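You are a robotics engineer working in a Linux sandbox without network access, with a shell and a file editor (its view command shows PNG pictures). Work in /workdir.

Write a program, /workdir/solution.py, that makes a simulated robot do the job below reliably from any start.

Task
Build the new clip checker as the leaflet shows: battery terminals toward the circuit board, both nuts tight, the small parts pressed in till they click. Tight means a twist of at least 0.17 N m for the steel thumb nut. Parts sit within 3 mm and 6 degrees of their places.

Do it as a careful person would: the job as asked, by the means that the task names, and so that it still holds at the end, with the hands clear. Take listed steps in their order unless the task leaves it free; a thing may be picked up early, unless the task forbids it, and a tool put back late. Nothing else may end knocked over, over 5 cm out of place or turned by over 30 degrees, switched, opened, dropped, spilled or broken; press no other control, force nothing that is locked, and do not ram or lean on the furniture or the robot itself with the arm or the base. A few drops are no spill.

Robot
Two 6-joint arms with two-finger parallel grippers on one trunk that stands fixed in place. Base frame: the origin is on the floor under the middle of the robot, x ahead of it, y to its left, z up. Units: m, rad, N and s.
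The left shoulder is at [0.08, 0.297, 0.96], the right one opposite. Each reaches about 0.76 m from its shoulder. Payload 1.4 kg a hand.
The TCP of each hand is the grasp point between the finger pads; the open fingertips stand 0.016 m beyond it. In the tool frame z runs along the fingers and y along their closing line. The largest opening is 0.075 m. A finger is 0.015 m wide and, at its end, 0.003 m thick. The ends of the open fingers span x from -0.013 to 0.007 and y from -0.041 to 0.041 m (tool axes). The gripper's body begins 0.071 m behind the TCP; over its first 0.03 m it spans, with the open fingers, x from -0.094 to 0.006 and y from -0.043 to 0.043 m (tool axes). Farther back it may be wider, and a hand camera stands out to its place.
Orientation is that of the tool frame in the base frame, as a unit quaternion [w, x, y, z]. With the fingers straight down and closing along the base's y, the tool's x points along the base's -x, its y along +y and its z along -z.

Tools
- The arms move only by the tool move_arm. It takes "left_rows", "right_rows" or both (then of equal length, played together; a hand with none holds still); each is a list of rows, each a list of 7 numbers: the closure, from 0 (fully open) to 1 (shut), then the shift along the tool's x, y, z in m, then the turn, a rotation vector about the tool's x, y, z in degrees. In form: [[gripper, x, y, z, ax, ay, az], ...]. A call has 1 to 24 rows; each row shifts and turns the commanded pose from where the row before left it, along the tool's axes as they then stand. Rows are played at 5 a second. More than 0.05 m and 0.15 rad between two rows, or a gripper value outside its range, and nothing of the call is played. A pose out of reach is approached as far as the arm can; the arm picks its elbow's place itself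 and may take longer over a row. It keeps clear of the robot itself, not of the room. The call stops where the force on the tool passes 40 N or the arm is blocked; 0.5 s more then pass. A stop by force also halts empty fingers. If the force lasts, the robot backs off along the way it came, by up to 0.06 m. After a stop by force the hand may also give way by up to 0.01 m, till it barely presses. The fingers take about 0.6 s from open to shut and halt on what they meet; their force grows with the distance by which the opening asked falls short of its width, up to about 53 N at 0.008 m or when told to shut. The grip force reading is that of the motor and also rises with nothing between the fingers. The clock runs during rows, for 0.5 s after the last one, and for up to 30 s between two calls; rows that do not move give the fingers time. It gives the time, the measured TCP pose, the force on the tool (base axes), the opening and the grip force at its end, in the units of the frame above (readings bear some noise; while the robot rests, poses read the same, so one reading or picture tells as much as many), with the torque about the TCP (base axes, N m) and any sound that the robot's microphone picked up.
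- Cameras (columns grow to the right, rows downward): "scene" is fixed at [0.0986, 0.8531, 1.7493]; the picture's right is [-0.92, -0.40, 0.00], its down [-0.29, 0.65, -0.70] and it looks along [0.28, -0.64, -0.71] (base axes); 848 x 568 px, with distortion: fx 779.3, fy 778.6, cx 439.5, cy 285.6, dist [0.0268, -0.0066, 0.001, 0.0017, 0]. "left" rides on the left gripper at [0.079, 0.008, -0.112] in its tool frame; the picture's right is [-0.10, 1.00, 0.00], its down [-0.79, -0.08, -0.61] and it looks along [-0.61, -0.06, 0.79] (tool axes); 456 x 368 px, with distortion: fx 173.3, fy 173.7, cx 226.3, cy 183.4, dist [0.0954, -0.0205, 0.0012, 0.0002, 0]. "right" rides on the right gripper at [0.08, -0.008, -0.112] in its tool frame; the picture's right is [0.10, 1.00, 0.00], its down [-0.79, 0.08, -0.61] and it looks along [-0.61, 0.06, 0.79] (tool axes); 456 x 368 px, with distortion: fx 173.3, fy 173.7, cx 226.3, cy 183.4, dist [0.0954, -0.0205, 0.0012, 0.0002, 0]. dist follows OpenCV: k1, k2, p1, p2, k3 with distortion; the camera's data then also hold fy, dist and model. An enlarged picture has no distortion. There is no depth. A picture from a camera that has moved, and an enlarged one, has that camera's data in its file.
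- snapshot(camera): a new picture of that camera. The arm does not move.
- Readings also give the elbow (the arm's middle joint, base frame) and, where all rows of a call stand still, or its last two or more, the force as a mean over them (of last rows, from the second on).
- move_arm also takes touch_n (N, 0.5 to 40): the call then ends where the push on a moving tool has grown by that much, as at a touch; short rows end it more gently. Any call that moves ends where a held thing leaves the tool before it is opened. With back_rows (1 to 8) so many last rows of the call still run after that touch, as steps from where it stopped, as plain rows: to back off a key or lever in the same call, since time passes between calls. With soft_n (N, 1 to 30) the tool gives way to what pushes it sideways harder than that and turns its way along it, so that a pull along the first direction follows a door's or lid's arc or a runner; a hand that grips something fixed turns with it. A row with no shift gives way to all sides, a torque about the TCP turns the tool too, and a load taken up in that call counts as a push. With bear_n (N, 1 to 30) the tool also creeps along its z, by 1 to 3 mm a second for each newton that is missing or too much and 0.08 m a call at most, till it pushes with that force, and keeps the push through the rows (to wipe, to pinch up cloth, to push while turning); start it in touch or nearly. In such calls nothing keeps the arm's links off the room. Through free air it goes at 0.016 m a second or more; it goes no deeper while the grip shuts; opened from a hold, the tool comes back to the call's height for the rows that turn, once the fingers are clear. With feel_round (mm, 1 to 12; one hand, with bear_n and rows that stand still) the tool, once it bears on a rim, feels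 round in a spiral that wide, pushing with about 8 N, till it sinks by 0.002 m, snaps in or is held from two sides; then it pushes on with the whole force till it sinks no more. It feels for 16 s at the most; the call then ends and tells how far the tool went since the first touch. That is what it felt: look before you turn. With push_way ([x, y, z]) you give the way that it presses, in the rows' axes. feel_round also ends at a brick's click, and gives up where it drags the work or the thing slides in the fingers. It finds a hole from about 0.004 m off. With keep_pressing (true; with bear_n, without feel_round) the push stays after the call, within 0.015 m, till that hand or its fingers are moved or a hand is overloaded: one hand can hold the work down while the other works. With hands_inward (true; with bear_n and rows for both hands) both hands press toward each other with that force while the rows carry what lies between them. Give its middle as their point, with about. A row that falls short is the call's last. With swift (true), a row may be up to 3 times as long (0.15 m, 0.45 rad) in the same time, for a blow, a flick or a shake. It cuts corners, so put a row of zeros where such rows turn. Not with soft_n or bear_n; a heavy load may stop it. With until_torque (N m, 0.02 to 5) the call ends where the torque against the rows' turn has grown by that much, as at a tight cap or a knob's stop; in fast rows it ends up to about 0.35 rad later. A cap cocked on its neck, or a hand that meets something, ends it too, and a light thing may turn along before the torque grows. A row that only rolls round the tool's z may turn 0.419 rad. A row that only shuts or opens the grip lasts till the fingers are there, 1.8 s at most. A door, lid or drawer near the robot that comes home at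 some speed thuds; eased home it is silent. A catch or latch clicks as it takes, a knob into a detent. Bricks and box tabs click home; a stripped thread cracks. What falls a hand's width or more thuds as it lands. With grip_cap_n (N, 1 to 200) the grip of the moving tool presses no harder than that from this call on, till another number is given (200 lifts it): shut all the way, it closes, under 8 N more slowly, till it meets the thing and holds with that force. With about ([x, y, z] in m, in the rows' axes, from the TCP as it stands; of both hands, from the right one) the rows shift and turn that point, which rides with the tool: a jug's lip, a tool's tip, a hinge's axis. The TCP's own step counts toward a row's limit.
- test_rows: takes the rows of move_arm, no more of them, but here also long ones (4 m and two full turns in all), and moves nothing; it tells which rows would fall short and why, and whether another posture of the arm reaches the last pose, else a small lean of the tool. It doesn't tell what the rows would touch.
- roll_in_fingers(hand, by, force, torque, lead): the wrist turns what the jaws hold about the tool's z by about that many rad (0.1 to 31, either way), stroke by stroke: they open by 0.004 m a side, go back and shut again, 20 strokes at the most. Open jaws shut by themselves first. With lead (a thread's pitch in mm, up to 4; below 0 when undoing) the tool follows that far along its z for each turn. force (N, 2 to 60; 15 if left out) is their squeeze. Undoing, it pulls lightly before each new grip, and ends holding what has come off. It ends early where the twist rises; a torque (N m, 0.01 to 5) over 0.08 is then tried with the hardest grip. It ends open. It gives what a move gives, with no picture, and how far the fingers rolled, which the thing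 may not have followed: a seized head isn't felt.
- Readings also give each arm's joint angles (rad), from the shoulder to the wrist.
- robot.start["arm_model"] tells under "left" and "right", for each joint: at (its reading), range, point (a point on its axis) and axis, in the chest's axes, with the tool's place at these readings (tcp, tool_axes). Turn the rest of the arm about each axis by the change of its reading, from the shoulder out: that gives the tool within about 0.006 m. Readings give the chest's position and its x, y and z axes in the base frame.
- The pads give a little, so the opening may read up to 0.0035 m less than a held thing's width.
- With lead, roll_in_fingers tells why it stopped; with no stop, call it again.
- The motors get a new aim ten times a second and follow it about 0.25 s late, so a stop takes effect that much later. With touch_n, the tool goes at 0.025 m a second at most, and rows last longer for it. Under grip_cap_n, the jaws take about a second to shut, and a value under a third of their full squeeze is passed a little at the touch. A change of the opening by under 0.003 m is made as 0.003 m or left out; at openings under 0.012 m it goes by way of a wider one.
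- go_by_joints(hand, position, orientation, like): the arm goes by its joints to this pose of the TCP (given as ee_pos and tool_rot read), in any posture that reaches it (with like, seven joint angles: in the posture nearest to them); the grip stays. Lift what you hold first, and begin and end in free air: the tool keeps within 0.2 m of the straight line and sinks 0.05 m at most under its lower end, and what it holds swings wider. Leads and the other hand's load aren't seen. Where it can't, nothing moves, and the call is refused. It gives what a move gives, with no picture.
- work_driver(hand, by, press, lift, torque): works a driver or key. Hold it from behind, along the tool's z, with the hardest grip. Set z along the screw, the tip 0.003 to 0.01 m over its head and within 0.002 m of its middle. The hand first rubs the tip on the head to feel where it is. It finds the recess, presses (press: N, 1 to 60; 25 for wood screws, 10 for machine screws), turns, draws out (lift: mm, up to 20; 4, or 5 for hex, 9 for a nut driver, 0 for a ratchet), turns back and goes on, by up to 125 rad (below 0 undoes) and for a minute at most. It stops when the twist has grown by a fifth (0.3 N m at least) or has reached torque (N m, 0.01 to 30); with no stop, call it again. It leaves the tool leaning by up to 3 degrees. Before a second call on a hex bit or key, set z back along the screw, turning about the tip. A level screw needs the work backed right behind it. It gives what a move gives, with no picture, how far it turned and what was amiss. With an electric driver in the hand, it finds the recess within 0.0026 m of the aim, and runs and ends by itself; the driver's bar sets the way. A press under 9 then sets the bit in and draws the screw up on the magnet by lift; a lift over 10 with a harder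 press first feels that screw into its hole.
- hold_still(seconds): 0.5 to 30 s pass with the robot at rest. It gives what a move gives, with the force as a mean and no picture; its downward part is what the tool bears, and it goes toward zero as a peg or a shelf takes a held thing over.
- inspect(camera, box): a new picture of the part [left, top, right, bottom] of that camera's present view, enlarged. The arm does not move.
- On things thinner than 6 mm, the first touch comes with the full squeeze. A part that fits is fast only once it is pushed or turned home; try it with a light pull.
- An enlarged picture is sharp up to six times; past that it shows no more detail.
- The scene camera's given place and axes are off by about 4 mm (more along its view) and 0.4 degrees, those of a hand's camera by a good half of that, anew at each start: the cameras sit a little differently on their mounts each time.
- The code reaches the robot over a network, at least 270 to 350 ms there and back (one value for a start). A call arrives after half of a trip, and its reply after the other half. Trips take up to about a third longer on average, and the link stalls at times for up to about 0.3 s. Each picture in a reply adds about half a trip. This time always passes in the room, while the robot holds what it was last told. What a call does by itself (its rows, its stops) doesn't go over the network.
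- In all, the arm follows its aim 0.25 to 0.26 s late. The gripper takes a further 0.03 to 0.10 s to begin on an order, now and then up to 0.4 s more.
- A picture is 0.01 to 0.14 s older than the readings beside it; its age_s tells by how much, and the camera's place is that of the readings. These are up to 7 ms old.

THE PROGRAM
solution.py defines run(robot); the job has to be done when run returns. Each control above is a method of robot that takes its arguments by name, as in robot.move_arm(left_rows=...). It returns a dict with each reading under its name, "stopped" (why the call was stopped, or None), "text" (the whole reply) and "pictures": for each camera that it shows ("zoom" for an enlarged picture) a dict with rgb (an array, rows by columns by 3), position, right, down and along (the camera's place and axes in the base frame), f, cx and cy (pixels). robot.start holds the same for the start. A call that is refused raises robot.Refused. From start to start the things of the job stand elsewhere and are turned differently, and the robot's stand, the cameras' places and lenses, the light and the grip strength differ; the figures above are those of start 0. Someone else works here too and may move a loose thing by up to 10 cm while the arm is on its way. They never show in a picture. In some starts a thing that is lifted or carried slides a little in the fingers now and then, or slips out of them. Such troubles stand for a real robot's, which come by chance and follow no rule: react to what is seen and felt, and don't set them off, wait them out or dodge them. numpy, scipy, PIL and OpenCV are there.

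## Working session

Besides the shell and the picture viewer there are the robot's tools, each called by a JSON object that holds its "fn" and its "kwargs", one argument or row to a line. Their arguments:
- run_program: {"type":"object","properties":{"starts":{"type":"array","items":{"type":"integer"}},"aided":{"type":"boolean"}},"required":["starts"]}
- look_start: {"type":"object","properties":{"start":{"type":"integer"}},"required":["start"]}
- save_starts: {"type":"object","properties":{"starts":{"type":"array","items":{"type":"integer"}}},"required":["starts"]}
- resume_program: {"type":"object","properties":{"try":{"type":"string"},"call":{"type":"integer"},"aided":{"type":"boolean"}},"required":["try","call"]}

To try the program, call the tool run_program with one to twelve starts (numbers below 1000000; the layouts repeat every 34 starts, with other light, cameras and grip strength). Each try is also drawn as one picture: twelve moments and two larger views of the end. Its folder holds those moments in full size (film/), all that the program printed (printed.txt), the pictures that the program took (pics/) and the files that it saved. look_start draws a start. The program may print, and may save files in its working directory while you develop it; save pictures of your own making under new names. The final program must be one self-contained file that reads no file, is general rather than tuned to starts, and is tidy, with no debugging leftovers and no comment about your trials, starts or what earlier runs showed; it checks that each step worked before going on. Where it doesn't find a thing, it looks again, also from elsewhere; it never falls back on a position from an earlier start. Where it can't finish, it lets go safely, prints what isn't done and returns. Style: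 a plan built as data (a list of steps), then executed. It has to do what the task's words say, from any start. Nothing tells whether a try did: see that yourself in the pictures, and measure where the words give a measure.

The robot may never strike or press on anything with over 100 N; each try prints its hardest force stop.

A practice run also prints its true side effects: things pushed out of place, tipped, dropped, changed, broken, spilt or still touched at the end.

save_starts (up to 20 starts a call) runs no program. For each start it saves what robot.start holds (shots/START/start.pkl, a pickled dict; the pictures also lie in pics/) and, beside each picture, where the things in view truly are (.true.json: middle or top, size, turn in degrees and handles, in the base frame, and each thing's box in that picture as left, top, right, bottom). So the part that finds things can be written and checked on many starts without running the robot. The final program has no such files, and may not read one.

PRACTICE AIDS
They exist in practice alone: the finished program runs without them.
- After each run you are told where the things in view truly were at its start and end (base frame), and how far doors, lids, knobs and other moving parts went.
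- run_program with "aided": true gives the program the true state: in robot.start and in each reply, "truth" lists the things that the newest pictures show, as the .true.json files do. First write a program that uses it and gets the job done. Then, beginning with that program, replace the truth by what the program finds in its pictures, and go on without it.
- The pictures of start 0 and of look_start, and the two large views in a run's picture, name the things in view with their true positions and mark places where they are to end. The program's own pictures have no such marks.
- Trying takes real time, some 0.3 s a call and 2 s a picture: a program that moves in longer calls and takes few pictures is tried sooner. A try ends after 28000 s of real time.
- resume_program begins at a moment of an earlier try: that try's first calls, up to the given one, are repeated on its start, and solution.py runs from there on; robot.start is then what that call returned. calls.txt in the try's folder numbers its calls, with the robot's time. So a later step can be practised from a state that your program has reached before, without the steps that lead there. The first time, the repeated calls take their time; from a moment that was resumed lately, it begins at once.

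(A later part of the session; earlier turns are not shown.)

```bash
cd /workdir && cat dev/kin.py dev/vis.py dev/models.py
```

```text
import numpy as np
from scipy.spatial.transform import Rotation
SIDE = {'left': 1.0, 'right': -1.0}
LOW = np.array([-2.583, -1.535, 0.26, -1.535, 0.035, -2.059])
HIGH = np.array([3.019, 2.059, 3.054, 1.535, 3.106, 2.059])
UPPER, FORE, FORE_RISE = 0.264, np.hypot(0.245, 0.06), np.arctan2(0.06, 0.245)
WRIST_DROP, WRIST_TO_TCP = 0.074, np.array([0.044, 0.0, 0.1663])
DOWN = np.diag([-1.0, 1.0, -1.0])

def rot(axis, angle):
    a = np.asarray(angle, float); c, s = np.cos(a), np.sin(a)
    i, j, k = axis, (axis + 1) % 3, (axis + 2) % 3
    R = np.zeros(a.shape + (3, 3))
    R[..., i, i] = 1; R[..., j, j] = c; R[..., k, k] = c; R[..., k, j] = s; R[..., j, k] = -s
    return R
def pose(R=np.eye(3), p=(0, 0, 0)):
    R = np.asarray(R, float); p = np.asarray(p, float)
    T = np.zeros(np.broadcast_shapes(R.shape[:-2], p.shape[:-1]) + (4, 4))
    T[..., :3, :3] = R; T[..., :3, 3] = p; T[..., 3, 3] = 1
    return T
inv = np.linalg.inv
def rotvec(R): return Rotation.from_matrix(R[:3,:3]).as_rotvec()
def expm(v): return Rotation.from_rotvec(v).as_matrix()
def fk(hand, q):
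    q = np.asarray(q, float); s = SIDE[hand]
    Rz = rot(2, -s * q[..., 0])
    a, b = q[..., 1], q[..., 1] + q[..., 2] - np.pi / 2 - FORE_RISE
    pitch = q[..., 1] + q[..., 2] + q[..., 3] - np.pi
    r = 0.02 + UPPER * np.sin(a) + FORE * np.cos(b) - WRIST_DROP * np.sin(pitch)
    z = 0.96 + UPPER * np.cos(a) - FORE * np.sin(b) - WRIST_DROP * np.cos(pitch)
    C = Rz[..., :, 0] * r[..., None] + np.stack([0.06 + 0 * z, 0.3 * s + 0 * z, z], -1)
    R = Rz @ rot(1, pitch) @ rot(0, s * (q[..., 4] - np.pi / 2)) @ rot(2, s * q[..., 5]) @ DOWN
    return pose(R, C + R @ WRIST_TO_TCP)
def ik(hand, T):
    s = SIDE[hand]; R = T[..., :3, :3]
    C = T[..., :3, 3] - R @ WRIST_TO_TCP - np.array([0.06, 0.3 * s, 0.96])
    az = np.arctan2(C[..., 1], C[..., 0])
    M = rot(2, -az) @ R @ DOWN
    pitch = np.arctan2(M[..., 0, 2], M[..., 2, 2])
    lean = -np.arcsin(np.clip(M[..., 1, 2], -1, 1))
    roll = np.arctan2(M[..., 1, 0], M[..., 1, 1])
    r = np.hypot(C[..., 0], C[..., 1]) - 0.02 + WRIST_DROP * np.sin(pitch)
    z = C[..., 2] + WRIST_DROP * np.cos(pitch)
    d = np.hypot(r, z)
    bend = np.arccos(np.clip((d * d - UPPER ** 2 - FORE ** 2) / (2 * UPPER * FORE), -1, 1))
    q2 = np.arctan2(r, z) - np.arctan2(FORE * np.sin(bend), UPPER + FORE * np.cos(bend))
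    q3 = bend + FORE_RISE
    q = np.stack([-s * az, q2, q3, pitch + np.pi - q2 - q3, np.pi / 2 + s * lean, s * roll], -1)
    margin = np.minimum(q - LOW, HIGH - q).min(-1)
    return q, margin
def read_pose(r, hand):
    w, x, y, z = r[hand + '_tool_rot']
    return pose(Rotation.from_quat([x, y, z, w]).as_matrix(), r[hand + '_ee_pos'])
def read_q(r, hand):
    return np.delete(np.array(r[hand + '_joint angles']), 2)
def step_row(A, B, g):
    D = inv(A) @ B
    return [float(g)] + [float(v) for v in D[:3, 3]] + [float(v) for v in np.degrees(rotvec(D))]
def diff(A,B):
    return np.r_[(B[:3,3]-A[:3,3])*1000, np.degrees(rotvec(B[:3,:3]@A[:3,:3].T))]
def lean_pose(p, heading, pitch, roll=0):
    """heading: base yaw of the tool's -x; pitch outward"""
    return pose(rot(2, np.radians(heading)) @ rot(1, -np.radians(pitch)) @ rot(0,np.radians(roll)) @ DOWN, p)
import cv2
import numpy as np
from kin import *
MM = 1e-3

def move(T, points):
    return points @ T[:3, :3].T + T[:3, 3]

def unit(v):
    return v / np.maximum(np.linalg.norm(v, axis=-1, keepdims=True), 1e-12)

def shift(x=0.0, y=0.0, z=0.0):
    return pose(np.eye(3), (x, y, z))

def turned(profile, x=0, y=0, sides=24):
    """Rings of a round body from (radius, height) pairs in mm, listed from below outward and up."""
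    a = np.arange(sides) * 2 * np.pi / sides
    return MM * np.array([np.c_[x + r * np.cos(a), y + r * np.sin(a), z + 0 * a] for r, z in profile])

def boxed(length, width, profile, x=0, y=0):
    """Rings of a box from (inset, height) pairs in mm; an inset of None closes the face."""
    corners = np.array([[1, 1], [-1, 1], [-1, -1], [1, -1]])
    halves = [(0, 0) if inset is None else (length / 2 - inset, width / 2 - inset) for inset, _ in profile]
    return MM * np.array([np.c_[corners * half + (x, y), [z] * 4] for half, (_, z) in zip(halves, profile)])

class Shape:
    """A body made of lofted rings, as faces that hide and edges that can be seen."""

    def __init__(self, *lofts):
        quads, normals, edges = [], [], []
        for rings in lofts:
            nxt = np.roll(rings, -1, 1)
            quad = np.stack([rings[:-1], nxt[:-1], nxt[1:], rings[1:]], 2)
            n = unit(np.cross(quad[:, :, 2] - quad[:, :, 0], quad[:, :, 3] - quad[:, :, 1]))
            below, above = np.r_[n[:1], n], np.r_[n, n[-1:]]
            border = np.zeros(rings.shape[:2], bool)
            border[[0, -1]] = True
            edges.append(np.concatenate([rings, nxt, below, above, border[..., None]], 2).reshape(-1, 13))
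            upright = [rings[:-1], rings[1:], n, np.roll(n, 1, 1), 0 * n[..., :1]]
            edges.append(np.concatenate(upright, 2).reshape(-1, 13))
            quads.append(quad.reshape(-1, 4, 3))
            normals.append(n.reshape(-1, 3))
        self.lofts = lofts
        self.quads, self.normals = np.concatenate(quads), np.concatenate(normals)
        e = np.concatenate(edges)
        bend = np.sum(e[:, 6:9] * e[:, 9:12], 1)
        keep = (np.linalg.norm(e[:, 3:6] - e[:, :3], axis=1) > 1e-5) & ((bend < 0.9999) | (e[:, 12] > 0))
        e, bend = e[keep], bend[keep]
        self.ends, self.sides = e[:, :6].reshape(-1, 2, 3), e[:, 6:12].reshape(-1, 2, 3)
        self.sharp = (bend < 0.9) | (e[:, 12] > 0)
        self.points = np.unique(self.quads.reshape(-1, 3).round(6), axis=0)
        self.radius = np.linalg.norm(self.points, axis=1).max()

    def front_faces(self, T):
        """The faces that look toward a camera at the origin, in its axes."""
        quads, normals = move(T, self.quads), self.normals @ T[:3, :3].T
        keep = (np.sum(normals * quads[:, 0], 1) < 0) & (quads[:, :, 2].min(1) > 0.004)
        return quads[keep], normals[keep]

def covered(points, faces):
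    """Which points (camera axes) lie behind one of the faces."""
    quads, normals = (np.concatenate(part) for part in zip(*faces))
    ray, flat = points[:, :2] / points[:, 2:], quads[..., :2] / quads[..., 2:]
    low, high = flat.min(1), flat.max(1)
    i, j = np.nonzero((ray[:, :1] > low[:, 0]) & (ray[:, :1] < high[:, 0])
                      & (ray[:, 1:] > low[:, 1]) & (ray[:, 1:] < high[:, 1]))
    side, rel = np.roll(flat, -1, 1)[j] - flat[j], ray[i, None] - flat[j]
    inside = (side[..., 0] * rel[..., 1] - side[..., 1] * rel[..., 0] <= 1e-14).all(1)
    behind = np.sum(normals[j] * (points[i] - quads[j, 0]), 1) < -1e-4
    hidden = np.zeros(len(points), bool)
    hidden[i[inside & behind]] = True
    return hidden

class Picture:
    """An undistorted picture with its camera's pose and its colour gradients."""

    def __init__(self, rgb, f, centre, camera):
        self.rgb, self.f, self.centre, self.camera = rgb, f, np.array(centre, float), camera
        self.size = np.array(rgb.shape[1::-1])
        self.blockers = []
        tone = cv2.GaussianBlur(np.log(rgb.astype(np.float32) + 25), (0, 0), 0.9)
        self.gx, self.gy = (cv2.Sobel(tone, cv2.CV_32F, d, 1 - d, scale=1 / 8) for d in (1, 0))
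        self.noise = max(float(np.median(np.sqrt((self.gx ** 2 + self.gy ** 2).sum(2))[::4, ::4])), 0.003)
        self.maps = {}

    def pixels(self, local):
        return local[..., :2] / local[..., 2:] * self.f + self.centre

    def project(self, points):
        return self.pixels(move(inv(self.camera), points))

    def on_level(self, pixel, z):
        ray = np.r_[(np.asarray(pixel) - self.centre) / self.f, 1] @ self.camera[:3, :3].T
        return self.camera[:3, 3] + ray * (z - self.camera[2, 3]) / ray[2]

    def outline(self, shape, T, spacing=4.0, blocked=True):
        """Visible edge points of a shape: own coordinates, pixels, normals and pixels of edge per point."""
        view = inv(self.camera)
        M = view @ T
        ends = move(M, shape.ends)
        front = np.einsum('eki,ei->ek', shape.sides @ M[:3, :3].T, ends.mean(1)) < 0
        use = np.nonzero(np.where(shape.sharp, front.any(1), front[:, 0] != front[:, 1])
                         & (ends[:, :, 2].min(1) > 0.01))[0]
        flat = self.pixels(ends[use])
        along = flat[:, 1] - flat[:, 0]
        stops = np.r_[0, np.cumsum(np.minimum(np.linalg.norm(along, axis=1), 2000))]
        at = np.arange(spacing / 2, stops[-1], spacing)
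        k = np.searchsorted(stops, at) - 1
        t = ((at - stops[k]) / (stops[k + 1] - stops[k]))[:, None]
        own = shape.ends[use[k], 0] * (1 - t) + shape.ends[use[k], 1] * t
        local = move(M, own)
        px = self.pixels(local)
        keep = np.nonzero(((px > 3) & (px < self.size - 4)).all(1))[0]
        faces = [shape.front_faces(M)] + [s.front_faces(view @ B) for s, B in self.blockers if blocked and s is not shape]
        keep = keep[~covered(local[keep], faces)]
        return own[keep], px[keep], unit(along[k[keep]])[:, ::-1] * (1, -1)

    def strength(self, across, lengthwise):
        g = np.maximum(across - 0.7 * lengthwise, 0) ** 2
        return g / (g + (2.5 * self.noise) ** 2)

    def edges_near(self, px, normal, reach):
        """Offsets and strengths of the picture's edges along each normal."""
        steps = np.arange(-reach - 1, reach + 2)
        tangent = normal[:, ::-1] * (1, -1)
        gx = gy = 0
        for aside in (-1.5, 0, 1.5):
            at = (px[:, None] + steps[:, None] * normal[:, None] + aside * tangent[:, None]).astype(np.float32)
            gx, gy = (g + cv2.remap(src, at, None, cv2.INTER_LINEAR) / 3 for g, src in ((gx, self.gx), (gy, self.gy)))
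        nx, ny = normal[:, 0, None, None].astype(np.float32), normal[:, 1, None, None].astype(np.float32)
        across, lengthwise = np.linalg.norm(gx * nx + gy * ny, axis=2), np.linalg.norm(gx * ny - gy * nx, axis=2)
        a, b, c = across[:, :-2], across[:, 1:-1], across[:, 2:]
        value = self.strength(b, lengthwise[:, 1:-1]) * ((b >= a) & (b > c)) * (0.6 + 0.4 * b / (b + 15 * self.noise))
        offset = steps[1:-1] + np.clip((c - a) / np.maximum(4 * b - 2 * a - 2 * c, 1e-9), -0.5, 0.5)
        best = np.argsort(-value, 1)[:, :min(5, reach + 1)]
        return np.take_along_axis(offset, best, 1), np.take_along_axis(value, best, 1)

    def edge_maps(self, cell):
        """Edge strength in eight directions, pooled over cells of so many pixels."""
        if cell not in self.maps:
            xx, yy, xy = ((a * b).sum(2) for a, b in ((self.gx, self.gx), (self.gy, self.gy), (self.gx, self.gy)))
            maps = []
            for angle in np.arange(8) * np.pi / 8:
                c, s = np.float32(np.cos(angle)), np.float32(np.sin(angle))
                across = np.sqrt(np.maximum(xx * c * c + 2 * xy * c * s + yy * s * s, 0))
                value = self.strength(across, 2.2 * np.sqrt(np.maximum(xx + yy - across ** 2, 0)))
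                value = cv2.blur(cv2.dilate(cv2.blur(value, (3, 3)), np.ones((cell + 1 | 1,) * 2)), (cell | 1,) * 2)
                maps.append(value[::cell, ::cell])
            maps = np.array(maps)
            self.maps[cell] = maps - np.array([cv2.blur(m, (15, 15)) for m in maps]) * 0.5
        return self.maps[cell]

    def slide(self, shape, T, reach, cell, count=200):
        """The best shift of a shape's outline within reach (pixels): its worth and the shift."""
        scale = self.f / max((inv(self.camera) @ T)[2, 3], 0.05)
        spacing = max(cell * 1.5, shape.radius * scale * 12 / count)
        _, px, normal = self.outline(shape, T, spacing)
        n = int(reach / cell) + 1
        key = (cell, n)
        if key not in self.maps:
            self.maps[key] = np.pad(self.edge_maps(cell), ((0, 0), (n, n + 1), (n, n + 1)), constant_values=0.1)
        windows = np.lib.stride_tricks.sliding_window_view(self.maps[key], (2 * n + 1,) * 2, (1, 2))
        way = np.round(np.arctan2(normal[:, 1], normal[:, 0]) / np.pi * 8).astype(int) % 8
        col, row = np.round(px / cell).astype(int).T
        total = (windows[way, row, col].sum(0) - 0.15 * len(px)) * spacing / scale / MM
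        row, col = np.unravel_index(np.argmax(total), total.shape)
        return total[row, col], (np.array([col, row]) - n) * cell

def nudge(T, x):
    return pose(expm(x[3:]) @ T[:3, :3], T[:3, 3] + x[:3])

def offset(A, B):
    """The shift and the turn (world axes) that lead from pose A to pose B."""
    return np.r_[B[:3, 3] - A[:3, 3], rotvec(B[:3, :3] @ A[:3, :3].T)]

def jacobian(picture, T, own, normal):
    arm = own @ T[:3, :3].T
    local = move(inv(picture.camera), arm + T[:3, 3])
    ray = local[:, :2] / local[:, 2:]
    g = (np.c_[normal, -np.sum(normal * ray, 1)] * picture.f / local[:, 2:]) @ picture.camera[:3, :3].T
    return picture.pixels(local), np.c_[g, np.cross(arm, g)]

def refine(shape, T, pictures, spread, prior=None, reaches=(10, 5, 3), count=500):
    """Fit a shape's pose to the edges of pictures; spread is the prior's deviation (m and rad)."""
    prior = T if prior is None else prior
    stiff = np.diag(1 / np.square(spread)) if np.ndim(spread) == 1 else spread
    H = stiff
    for reach in reaches:
        found = []
        for picture in pictures:
            scale = picture.f / max((inv(picture.camera) @ T)[2, 3], 0.05)
            own, px, normal = picture.outline(shape, T, max(3.0, min(shape.radius * scale, 300) * 14 / count))
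            if len(own) > 5:
                found.append((picture, own, px, normal) + picture.edges_near(px, normal, reach))
        for sigma in reach * np.array([0.5, 0.4, 0.32, 0.26, 0.22]):
            H, b = stiff.copy(), stiff @ offset(T, prior)
            for picture, own, px, normal, offsets, values in found:
                now, J = jacobian(picture, T, own, normal)
                miss = offsets - np.sum((now - px) * normal, 1)[:, None]
                like = values * np.exp(-0.5 * (miss / sigma) ** 2)
                share = like / (like.sum(1, keepdims=True) + 0.12) / (4 * sigma ** 2)
                H += J.T @ (J * share.sum(1)[:, None])
                b += J.T @ np.sum(share * miss, 1)
            T = nudge(T, 1.3 * np.linalg.solve(H, b) if sigma > 0.23 * reach else np.linalg.solve(H, b))
    return T, H

def agreement(shape, T, pictures):
    """The share of a shape's visible edges that the pictures show, and their length in mm."""
    seen = total = 0.0
    for picture in pictures:
        scale = picture.f / max((inv(picture.camera) @ T)[2, 3], 0.05)
        spacing = max(2.0, min(shape.radius * scale, 300) / 50)
        _, px, normal = picture.outline(shape, T, spacing)
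        if len(px):
            offsets, values = picture.edges_near(px, normal, 3)
            seen += (values * np.exp(-0.5 * (offsets / 1.1) ** 2)).max(1).sum() * spacing / scale / MM
            total += len(px) * spacing / scale / MM
    return seen / max(total, 1e-9), total
from vis import *
def case(p):
    g=p.get
    fl=g('floor'); H=g('H')
    L=[boxed(160,120,[(0,0),(0,H),(g('wall'),H),(g('wall'),fl)]) ]
    for n in ('bal','bat'):
        L.append(boxed(g(n+'L'),g(n+'W'),[(0,fl),(0,g('fh')),(g('fw'),g('fh')),(g('fw')+g('fc'),g('fh')-g('fcz')),(g('fw')+g('fc'),fl)],g(n+'x'),g(n+'y')))
    for i in range(4):
        pr=[(g('sr'),fl),(g('sr'),g('sh'))]
        pr+=[(g('pr'),g('sh')),(g('pr'),g('ph1')),(g('pr2'),g('ph2')),(0,g('ph2'))] if i<2 else [(0,g('sh'))]
        L.append(turned(pr,g(f's{i}x'),g(f's{i}y')))
    for s in (-1,1):
        L.append(turned([(g('postr'),fl),(g('postr'),g('posth')),(g('studr'),g('posth')),(g('studr'),g('studh')-g('studc')),(g('studr')-g('studc'),g('studh')),(0,g('studh'))],s*g('studx'),g('study')))
    return Shape(*L)
CASE=dict(floor=3,H=38,wall=3,balL=55.6,balW=35.6,batL=54.5,batW=32,balx=-35,baly=26,batx=-35,baty=-26,fh=6,fw=1.2,fc=1.0,fcz=1.5,sr=5.5,sh=8,pr=2.8,ph1=12,pr2=1.5,ph2=16,
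  s0x=14,s0y=36.5,s1x=42,s1y=-35.5,s2x=50,s2y=36.5,s3x=10,s3y=-35.5,postr=6,posth=38,studr=3,studh=54,studc=0.5,studx=70,study=12)
def socket_round(r,ri,c,cz,z0,h,x,y): return turned([(r,z0),(r,h),(ri+c,h),(ri,h-cz),(ri,z0)],x,y)
def socket_box(L,W,w,c,cz,z0,h,x,y): return boxed(L,W,[(0,z0),(0,h),(w-c,h),(w,h-cz),(w,z0)],x,y)
def panel(p):
    g=p.get; t=g('t')
    L=[boxed(160,120,[(0,0),(0,t),(None,t)])]
    for s in (-1,1): L.append(turned([(g('hr'),t),(g('hr'),0)],s*g('hx'),g('hy')))
    L.append(socket_box(g('nL'),g('nW'),g('nw'),g('c'),g('cz'),t,g('nh'),g('nx'),g('ny')))
    L.append(socket_box(g('rL'),g('rW'),g('rw'),g('c'),g('cz'),t,g('rh'),g('rx'),g('ry')))
    for k in 'abc': L.append(socket_round(g('lr'),g('li'),g('c'),g('cz'),t,g('lh'),g('lx'),g('ly'+k)))
    L.append(socket_round(g('kr'),g('ki'),g('c'),g('cz'),t,g('kh'),g('kx'),g('ky')))
    return Shape(*L)
PANEL=dict(t=3,hr=3.6,hx=70,hy=12,nL=38,nW=36,nw=3.8,c=1.2,cz=1.5,nh=15,nx=-24,ny=19,rL=29.5,rW=22,rw=3.5,rh=9,rx=-34.5,ry=-36,lr=10.5,li=7.2,lh=9,lx=22,lya=40,lyb=12,lyc=-16,kr=12.5,ki=9.2,kh=9,kx=19.5,ky=-42.5)
CASE.update(floor=3,H=37,wall=3,fh=6,sr=5.5,sh=9,pr=3,ph1=15,pr2=1.6,ph2=18,s0x=15,s0y=36,s1x=43,s1y=-36,s2x=51,s2y=36,s3x=11,s3y=-36,postr=6,posth=37,studh=53,studc=1,balL=56,balW=36,balx=-35,baly=26,batL=54.5,batW=32,batx=-35,baty=-26,fw=0.8,fc=1.5,fcz=1.5)
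def board(p):
    g=p.get; t=g('t')
    L=[boxed(g('L'),g('W'),[(0,0),(0,t),(None,t)])]
    for i in (0,1): L.append(turned([(g('hr'),t),(g('hr'),0)],g(f'h{i}x'),g(f'h{i}y')))
    L.append(boxed(g('yL'),g('yW'),[(0,t),(0,g('yh')-g('yc')),(g('yc'),g('yh')),(None,g('yh'))],g('yx'),g('yy')))
    L.append(socket_box(g('rL'),g('rW'),g('rw'),g('c'),g('cz'),t,g('rh'),g('rx'),g('ry')))
    L.append(socket_round(g('br'),g('bi'),g('c'),g('cz'),t,g('bh'),g('bx'),g('by')))
    return Shape(*L)
BOARD=dict(t=1.6,L=56,W=88,hr=3.6,h0x=-14,h0y=36,h1x=14,h1y=-36,yL=16,yW=22,yh=18.6,yc=0.5,yx=-12,yy=0,rL=22,rW=26,rw=3,c=1.2,cz=1.5,rh=7,rx=13,ry=20,br=11.5,bi=8.2,bh=7,bx=13,by=-14)
```

```bash
cd /workdir && cat dev/dv.py dev/exp.py dev/cs.py dev/rect.py dev/tr.py dev/mock.py solution.py
```

```text
import sys;sys.path.insert(0,'/workdir/dev')
from cs import *; from vis import *; import tr
np.set_printoptions(precision=2,suppress=True,linewidth=170)
def pic(d):
    p=Picture(d['rgb'],d['f'],(d['cx'],d['cy']),pose(np.c_[d['right'],d['down'],d['along']],d['position']))
    u,_,v=np.linalg.svd(p.camera[:3,:3]); p.camera[:3,:3]=u@v
    return p
def draw(p,items,s=2,gam=0.75,crop=None):
    im=cv2.resize((255*(p.rgb/255.)**gam).astype(np.uint8),None,fx=s,fy=s,interpolation=cv2.INTER_CUBIC); allpx=[]
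    for k,(sh,T) in enumerate(items):
        _,px,n=p.outline(sh,T,3.0); allpx.append(px)
        for x,y in ((px+0.5)*s-0.5).round().astype(int): im[y,x]=[(255,0,255),(255,255,0),(0,255,0)][k%3]
    if crop is not None and len(np.concatenate(allpx)):
        px=np.concatenate(allpx)*s; lo=np.maximum(px.min(0)-crop,0).astype(int); hi=(px.max(0)+crop).astype(int); im=im[lo[1]:hi[1],lo[0]:hi[0]]
    return im
def search(sh,T0,p,reach,cell,turns):
    best=[]
    for w in turns:
        T=nudge(T0,np.r_[0,0,0,w]); s,d=p.slide(sh,T,reach,cell)
        z=(inv(p.camera)@T)[2,3]; T=nudge(T,np.r_[p.camera[:3,:2]@d*z/p.f,0,0,0]); best.append((s,T))
    return [T for s,T in sorted(best,key=lambda b:-b[0])]
def fitdims(build,P,views,free,iters=4,reach=3,sig=0.8,spread=(.02,.02,.02,.1,.1,.1),dimsig=1.0):
    """views: list of [pictures,T]"""
    P=dict(P); P0=dict(P)
    for it in range(iters):
        sh=build(P); n=len(free); Hs=np.eye(n)/dimsig**2; bs=np.array([P0[k]-P[k] for k in free])/dimsig**2
        alts=[build({**P,k:P[k]+0.01}) for k in free]
        for v in views:
            v[1],_=refine(sh,v[1],v[0],spread,reaches=(reach,3)); T=v[1]
            H=np.zeros((6+n,6+n)); H[:6,:6]=np.diag(1/np.square(spread)); b=np.zeros(6+n)
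            for p in v[0]:
                own,px,nm=p.outline(sh,T,3.0)
                if len(own)<5: continue
                A,B=sh.ends[:,0],sh.ends[:,1]; L2=((B-A)**2).sum(1)
                t=np.clip((own@(B-A).T-(A*(B-A)).sum(1))/L2,0,1)
                d2=(own**2).sum(1)[:,None]-2*own@A.T+(A**2).sum(1)-2*t*(own@(B-A).T-(A*(B-A)).sum(1))+t*t*L2
                e=d2.argmin(1); t=t[np.arange(len(e)),e][:,None]
                off,val=p.edges_near(px,nm,reach); _,J=jacobian(p,T,own,nm)
                Jd=np.array([((J[:,:3]@T[:3,:3])*((a.ends[e,0]*(1-t)+a.ends[e,1]*t)-(A[e]*(1-t)+B[e]*t))).sum(1)/0.01 for a in alts]).T
                J=np.c_[J,Jd]; s=max(sig,reach*0.45*(1-it/iters*1.3))
                like=val*np.exp(-0.5*(off/s)**2); sh_=like/(like.sum(1,keepdims=True)+0.12)/(4*s*s)
                H+=J.T@(J*sh_.sum(1)[:,None]); b+=J.T@(sh_*off).sum(1)
            X=np.linalg.solve(H[:6,:6],np.c_[H[:6,6:],b[:6]]); Hs+=H[6:,6:]-H[6:,:6]@X[:,:-1]; bs+=b[6:]-H[6:,:6]@X[:,-1]
        dx=np.linalg.solve(Hs,bs)
        for k,d in zip(free,dx): P[k]+=1.3*d
    sd=np.sqrt(np.diag(inv(Hs)))
    print(', '.join(f"{k}={P[k]:.2f}"+(f"(?{s:.1f})" if s>0.12 else '') for k,s in zip(free,sd)))
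    return P
import sys,time,pickle,os; sys.path.insert(0,'/workdir/dev')
from kin import *
np.set_printoptions(precision=2,suppress=True,linewidth=170)
LOG=open('log.txt','a')
def log(*a): print(*a,file=LOG,flush=True)
def cam_pose(p): return pose(np.c_[p['right'],p['down'],p['along']],p['position'])
class Rig:
    def __init__(s,robot):
        s.robot=robot; s.r=robot.start; s.cmd={}; s.g={'left':0,'right':0}; s.n=0; s.data=[]
        s.mount={h:inv(read_pose(s.r,h))@cam_pose(s.r['pictures'][h]) for h in SIDE}
        s.pics=s.r['pictures']
    def jump(s,h,T):
        x,y,z,w=Rotation.from_matrix(T[:3,:3]).as_quat()
        s.r=s.robot.go_by_joints(hand=h,position=[float(v) for v in T[:3,3]],orientation=[w,x,y,z]); s.cmd[h]=T.copy()
    def play(s,h,Ts,g=None,**k):
        if g is not None: s.g[h]=g
        for i in range(0,len(Ts),24):
            rows=[]
            for T in Ts[i:i+24]:
                rows.append(step_row(s.cmd[h],T,s.g[h])); s.cmd[h]=T.copy()
            s.r=s.robot.move_arm(**{h+'_rows':rows},**k)
            if s.r['stopped']: log('STOP',s.r['stopped']); break
        return s.r
    def line(s,h,B,step=0.04,A=None):
        A=s.cmd[h] if A is None else A; w=rotvec(inv(A)@B)
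        n=int(max(np.linalg.norm(B[:3,3]-A[:3,3])/step,np.linalg.norm(w)/0.14))+1
        return [pose(A[:3,:3]@expm(w*t),A[:3,3]+(B[:3,3]-A[:3,3])*t) for t in np.arange(1,n+1)/n]
    def go(s,h,B,**k): return s.play(h,s.line(h,B),**k)
    def shot(s,cam,p=None,radius=None,tag='',box=None):
        c=s.pics[cam]
        if p is not None:
            C=cam_pose(c) if cam=='scene' else read_pose(s.r,cam)@s.mount[cam]
            v=inv(C)@np.r_[p,1]; x,y=v[:2]/v[2]; r2=x*x+y*y; k=1+c['dist'][0]*r2+c['dist'][1]*r2*r2
            u,w=c['cx']+c['f']*x*k,c['cy']+c['f']*y*k; H,W=c['rgb'].shape[:2]
            b=max(c['f']*radius/v[2],H/12); a=b*W/H
            a=min(a,W/2);b=min(b,H/2)
            u=np.clip(u,a,W-a);w=np.clip(w,b,H-b)
            box=[int(u-a),int(w-b),int(u+a),int(w+b)]
        z=s.robot.inspect(camera=cam,box=box)['pictures']['zoom']
        d=dict(z,cam=cam,tag=tag,box=box,r={k:v for k,v in s.r.items() if k not in('pictures','text')},cmd=dict(s.cmd))
        s.data.append(d); pickle.dump(s.data,open('data.pkl','wb'))
        return d
    def view(s,h,p,dist,heading,pitch,roll=0,aim=12):
        R=lean_pose([0,0,0],heading,pitch,roll)[:3,:3]
        d=R@np.array([-np.sin(np.radians(aim)),0,np.cos(np.radians(aim))])
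        return pose(R,np.array(p)-d*dist-R@s.mount[h][:3,3])
import pickle,sys,numpy as np,cv2
def load(runs=('007_start1','007_start8','007_start13','007_start4')):
    D=[]
    for r in runs:
        for i,d in enumerate(pickle.load(open(f'/workdir/runs/{r}/data.pkl','rb'))): d['id']=f"{r.split('start')[1]}:{i}"; D.append(d)
    return D
def sheet(ims,fn,cols=5,w=380,h=310,labels=None):
    rows=(len(ims)+cols-1)//cols; S=np.zeros((rows*h,cols*w,3),np.uint8)
    for i,im in enumerate(ims):
        s=min(w/im.shape[1],h/im.shape[0]); im=cv2.resize(im,None,fx=s,fy=s,interpolation=cv2.INTER_AREA if s<1 else cv2.INTER_CUBIC)[:h,:w]
        y,x=i//cols*h,i%cols*w; S[y:y+im.shape[0],x:x+im.shape[1]]=im
        if labels: cv2.putText(S,str(labels[i]),(x+3,y+14),0,0.5,(255,255,0),1)
    cv2.imwrite(fn,S[...,::-1])
import sys;sys.path.insert(0,'/workdir/dev')
from cs import *; from kin import *
def K(d): return np.array([[d['f'],0,d['cx']],[0,d['f'],d['cy']],[0,0,1]])
def camT(d): return pose(np.c_[d['right'],d['down'],d['along']],d['position'])
def rectify(d,T,z,half,s=6,grid=10,C=None):
    C=camT(d) if C is None else C
    M=(inv(C)@T)[:3]; W,H=int(2*half[0]*s),int(2*half[1]*s)
    A=np.array([[1/s/1000,0,-half[0]/1000],[0,-1/s/1000,half[1]/1000],[0,0,z/1000],[0,0,1]])
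    im=cv2.warpPerspective(d['rgb'],K(d)@M@A,(W,H),flags=cv2.WARP_INVERSE_MAP|cv2.INTER_CUBIC)
    im=(255*(im/255.)**0.8).astype(np.uint8); o=im.copy()
    for x in range(-int(half[0]//grid)*grid,int(half[0])+1,grid):
        cv2.line(o,(int((x+half[0])*s),0),(int((x+half[0])*s),H),(255,0,255),1); cv2.putText(im,str(x),(int((x+half[0])*s)+2,12),0,0.4,(255,255,0)); 
    for y in range(-int(half[1]//grid)*grid,int(half[1])+1,grid):
        cv2.line(o,(0,int((half[1]-y)*s)),(W,int((half[1]-y)*s)),(255,0,255),1); cv2.putText(im,str(y),(2,int((half[1]-y)*s)-2),0,0.4,(255,255,0))
    return cv2.addWeighted(im,0.75,o,0.25,0)
import json,glob
def things(i):
    out=[]
    for c in ('scene','left','right'):
        for t in json.load(open(f'/workdir/shots/{i}/pics/000_{c}.true.json'))['things']:
            if not any(o['name']==t['name'] and o['centre']==t['centre'] for o in out): out.append(t)
    return out

OFF={'checker case':(0,0),'assembly board':(0.045,0),'folded blue t-shirt':(0.06,0.379),'folded green t-shirt':(0.054,0.374),'orange t-shirt':(0.047,-0.371)}
def case_xy(th):
    for t in th:
        if t['name'] in OFF:
            x,y=t['centre'][0]+OFF[t['name']][0],t['centre'][1]+OFF[t['name']][1]
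            return round(round((x-0.457)/0.05)*0.05+0.457,3),round(round((y-0.03)/0.05)*0.05+0.03,3)
PARTS=['ballast block','block battery','circuit board','checker panel','plug-in relay','buzzer','test nest','rocker unit','test key top','orange lamp lens','green lamp lens','red lamp lens','steel thumb nut']
def parts(i): return [t for t in things(i) if t['name'] in PARTS]
def start_no():
    import os
    return int(os.getcwd().split('start')[-1])
import sys,pickle,os,runpy; sys.path.insert(0,'/workdir/dev')
from kin import *
class Mock:
    class Refused(Exception): pass
    def __init__(s,i):
        s.start=pickle.load(open(f'/workdir/shots/{i}/start.pkl','rb')); s.T={h:read_pose(s.start,h) for h in SIDE}; s.n=0; s.rows=0; s.pics=0; s.g={h:0 for h in SIDE}
    def reply(s):
        s.n+=1; r=dict(s.start,pictures={})
        for h in SIDE:
            x,y,z,w=Rotation.from_matrix(s.T[h][:3,:3]).as_quat(); r[h+'_ee_pos']=list(s.T[h][:3,3]); r[h+'_tool_rot']=[w,x,y,z]
            q,m=ik(h,s.T[h]); r[h+'_joint angles']=list(np.insert(q,2,0)); r[h+'_gripper_width']=0.075*(1-s.g[h])
        return r
    def go_by_joints(s,hand,position,orientation,**k):
        w,x,y,z=orientation; s.T[hand]=pose(Rotation.from_quat([x,y,z,w]).as_matrix(),position); assert ik(hand,s.T[hand])[1]>0; return s.reply()
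    def move_arm(s,**k):
        for h in SIDE:
            rows=k.get(h+'_rows',[]); assert len(rows)<=24
            for r in rows:
                assert np.linalg.norm(r[1:4])<=0.05 and np.radians(np.linalg.norm(r[4:]))<=0.15,r
                s.T[h]=s.T[h]@pose(expm(np.radians(r[4:])),r[1:4]); s.rows+=1; s.g[h]=r[0]
                if ik(h,s.T[h])[1]<-0.02: print('unreachable',h,s.T[h][:3,3],ik(h,s.T[h])[0])
        return s.reply()
    def hold_still(s,seconds): return s.reply()
    def inspect(s,camera,box): s.pics+=1; return dict(pictures={'zoom':s.start['pictures'][camera]})
    def snapshot(s,camera): s.pics+=1; return dict(pictures={camera:s.start['pictures'][camera]})
if __name__=='__main__':
    for i in sys.argv[1:]:
        os.makedirs(f'/tmp/mock_start{i}',exist_ok=True); os.chdir(f'/tmp/mock_start{i}')
        m=Mock(int(i)); runpy.run_path('/workdir/solution.py')['run'](m); print(i,'calls',m.n,'rows',m.rows,'pics',m.pics)
import sys; sys.path.insert(0,'/workdir/dev')
from exp import *
import tr
def run(robot):
    R=Rig(robot); st=tr.start_no(); rng=np.random.default_rng(st)
    cx,cy=tr.case_xy(tr.things(st)); case=np.array([cx,cy,0.77]); P={t['name']:t for t in tr.parts(st)}
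    park={'left':lean_pose([0.22,0.55,1.0],50,0),'right':lean_pose([0.22,-0.55,1.0],-50,0)}
    for h in SIDE: R.jump(h,park[h])
    def jgo(h,B,g=None):
        qa,qb=ik(h,R.cmd[h])[0],ik(h,B)[0]
        for n in range(1,60):
            Ts=fk(h,qa+(qb-qa)*np.arange(n+1)[:,None]/n); D=inv(Ts[:-1])@Ts[1:]
            if np.linalg.norm(D[:,:3,3],axis=1).max()<0.045 and max(np.linalg.norm(rotvec(d)) for d in D)<0.14: break
        R.play(h,list(Ts[1:])+[B],g)
    def ok(h,V):
        C=V@R.mount[h]
        return ik(h,V)[1]>0.08 and V[2,3]>0.86 and C[2,3]>0.89 and C[0,3]>0.24 and C[0,3]<cx+0.1 and V[0,3]<cx+0.08
    def rand(h,p,dist,pitch=(-15,35),aim=(10,25)):
        az=np.degrees(np.arctan2(p[1]-0.3*SIDE[h],p[0]-0.06))
        for k in range(5000):
            V=R.view(h,p,rng.uniform(*dist),az+rng.uniform(-105,105),rng.uniform(*pitch),rng.uniform(-25,25),rng.uniform(*aim))
            if ok(h,V): return V
    if st==9:
        h='left'; cam=R.pics['scene']['position']; p=np.array([0.36,0.25,0.93]); v=(p-cam)/np.linalg.norm(p-cam)
        z=np.array([0,0,-1.])-v*(-v[2]); z/=np.linalg.norm(z); y=-v
        for a,g in ((0,0),(0,1),(-90,0),(-90,0.7),(-90,1),(90,0.5),(-45,0.5)):
            V=pose(np.c_[np.cross(y,z),y,z]@rot(2,np.radians(a)),p)
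            V=max((pose(expm(v*b)@V[:3,:3]@rot(2,c),p) for b in np.radians(np.arange(-60,61,10)) for c in ((0,np.pi) if a in (0,-45) else (0,))),key=lambda V:min(ik(h,V)[1],0.3)); z2=V[:3,2]
            if ik(h,V)[1]<0.03: log('skip',a); continue
            jgo(h,V,g); R.r=robot.hold_still(seconds=1)
            R.shot('scene',p-z2*0.025,0.04,'finger'); R.shot('scene',p-z2*0.13,0.17,'hand')
            R.shot(h,tag='tips',box=[150,110,302,234])
        jgo(h,park[h],0)
    for h in SIDE:
        Vs=[rand(h,case,(0.2,0.33)) for i in range(26)]
        cur=ik(h,R.cmd[h])[0]; n=0
        while Vs:
            i=int(np.argmin([np.abs(ik(h,V)[0]-cur).max() for V in Vs])); V=Vs.pop(i); cur=ik(h,V)[0]
            jgo(h,V); R.shot(h,case,0.1,'cal'); n+=1
            if n%9==0:
                for s in (1,-1):
                    R.play(h,[fk(h,cur+s*0.035)]*2+[V]*3); R.shot(h,case,0.1,'play')
                R.play(h,[fk(h,cur+np.array([.5,1,1,1,.5,.5])*a*(-1)**k) for k,a in enumerate(np.linspace(0.018,0.004,8)) for j in (0,1)]+[V]*2); R.shot(h,case,0.1,'dither')
        if h=='left' or st==9:
          for name,c,offs in (('case',case,[(a,b) for a in(-.028,.028) for b in (-.045,.045)]),('panel',np.array(P['checker panel']['centre']),[(a,b) for a in(-.035,.035) for b in (-.03,.03)]),('board',np.array(P['circuit board']['centre']),[(0,0)])):
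            for i in range(2 if name!='board' else 4):
                V=rand(h,c,(0.18,0.23),aim=(8,16))
                if V is None: break
                jgo(h,V); R.r=robot.hold_still(seconds=1); R.shot(h,c,0.1,name+'_wide')
                for o in offs: R.shot(h,c+np.r_[o,0],0.042,name+'_tile')
        jgo(h,park[h])
```

```bash
cd /workdir/dev && cat t2.py t3.py
```

```text
from dv import *; from models import *; import time
D=load(('008_start9','008_start4','008_start1')); sh=case(CASE); views=[]; SP=(.02,.02,.02,.1,.1,.1)
def first(sh,T0,p):
    turns=[np.radians([a,b,c]) for a in (-3,0,3) for b in (-3,0,3) for c in (-3,0,3)]; c=[]
    for T in search(sh,T0,p,70,3,turns)[:3]:
        T,_=refine(sh,T,[p],SP); c.append((agreement(sh,T,[p])[0],T))
    return max(c,key=lambda x:x[0])
if __name__=='__main__':
  for d in D:
    st=int(d['id'].split(':')[0]); T0=pose(rot(2,-np.pi/2),[*tr.case_xy(tr.things(st)),0.75])
    if d['tag']=='case_wide': p=pic(d); a,T=first(sh,T0,p); views.append([[p],T]); print(round(a,2),end=' ')
    if d['tag']=='case_tile': views[-1][0].append(pic(d))
  views+=[v[:2] for v in pickle.load(open('/tmp/case_views.pkl','rb')) if v[2] in ('1:14','8:14','4:14')]
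  P=CASE
  for r in (5,3): P=fitdims(case,P,views,list(CASE),reach=r)
  pickle.dump(P,open('/tmp/case.pkl','wb')); sh=case(P)
  sheet([draw(p,[(sh,v[1])],2) for v in views[:1] for p in v[0][1:]],'/workdir/dev/v.png',2,912,746)
from t2 import *
from rect import rectify
def collect(name,sh,T0f):
    views=[]
    for d in D:
        st=int(d['id'].split(':')[0])
        if d['tag']==name+'_wide':
            p=pic(d); a,T=first(sh,T0f(st),p); views.append([[p],T,a,d]); print(round(a,2),end=' ')
        if d['tag']==name+'_tile': views[-1][0].append(pic(d)); views[-1].append(d)
    return views
def truthT(st,name,h):
    t=[t for t in tr.parts(st) if t['name']==name][0]; return pose(rot(2,np.radians(t['yaw'])),np.array(t['centre'])-[0,0,h])
if __name__=='__main__':
  V=collect('case',case(CASE),lambda st:pose(rot(2,-np.pi/2),[*tr.case_xy(tr.things(st)),0.75]))
  P=fitdims(case,CASE,V,'balL balW balx baly batL batW batx baty fw fc fcz fh'.split(),iters=6)
  V=collect('panel',panel(PANEL),lambda st:truthT(st,'checker panel',0.0075)); V=[v for v in V if v[2]>0.25]
  P=PANEL
  for r in (8,5,3): P=fitdims(panel,P,V,list(PANEL),reach=r,iters=5)
  sh=panel(P); ims=[draw(p,[(sh,v[1])],2) for v in V[2:3] for p in v[0][1:]]
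  pickle.dump(P,open('/tmp/panel.pkl','wb'))
  V=collect('board',board(BOARD),lambda st:truthT(st,'circuit board',0.0095))
  v=[v for v in V if v[3]['id'].startswith('4')][0]
  ims=ims[:2]+[rectify(v[4],v[1],1.6,(35,50),s=7.4,C=v[0][1].camera),draw(v[0][1],[(board(BOARD),v[1])],2)]
  sheet(ims,'/workdir/dev/v.png',2,730,600)
```

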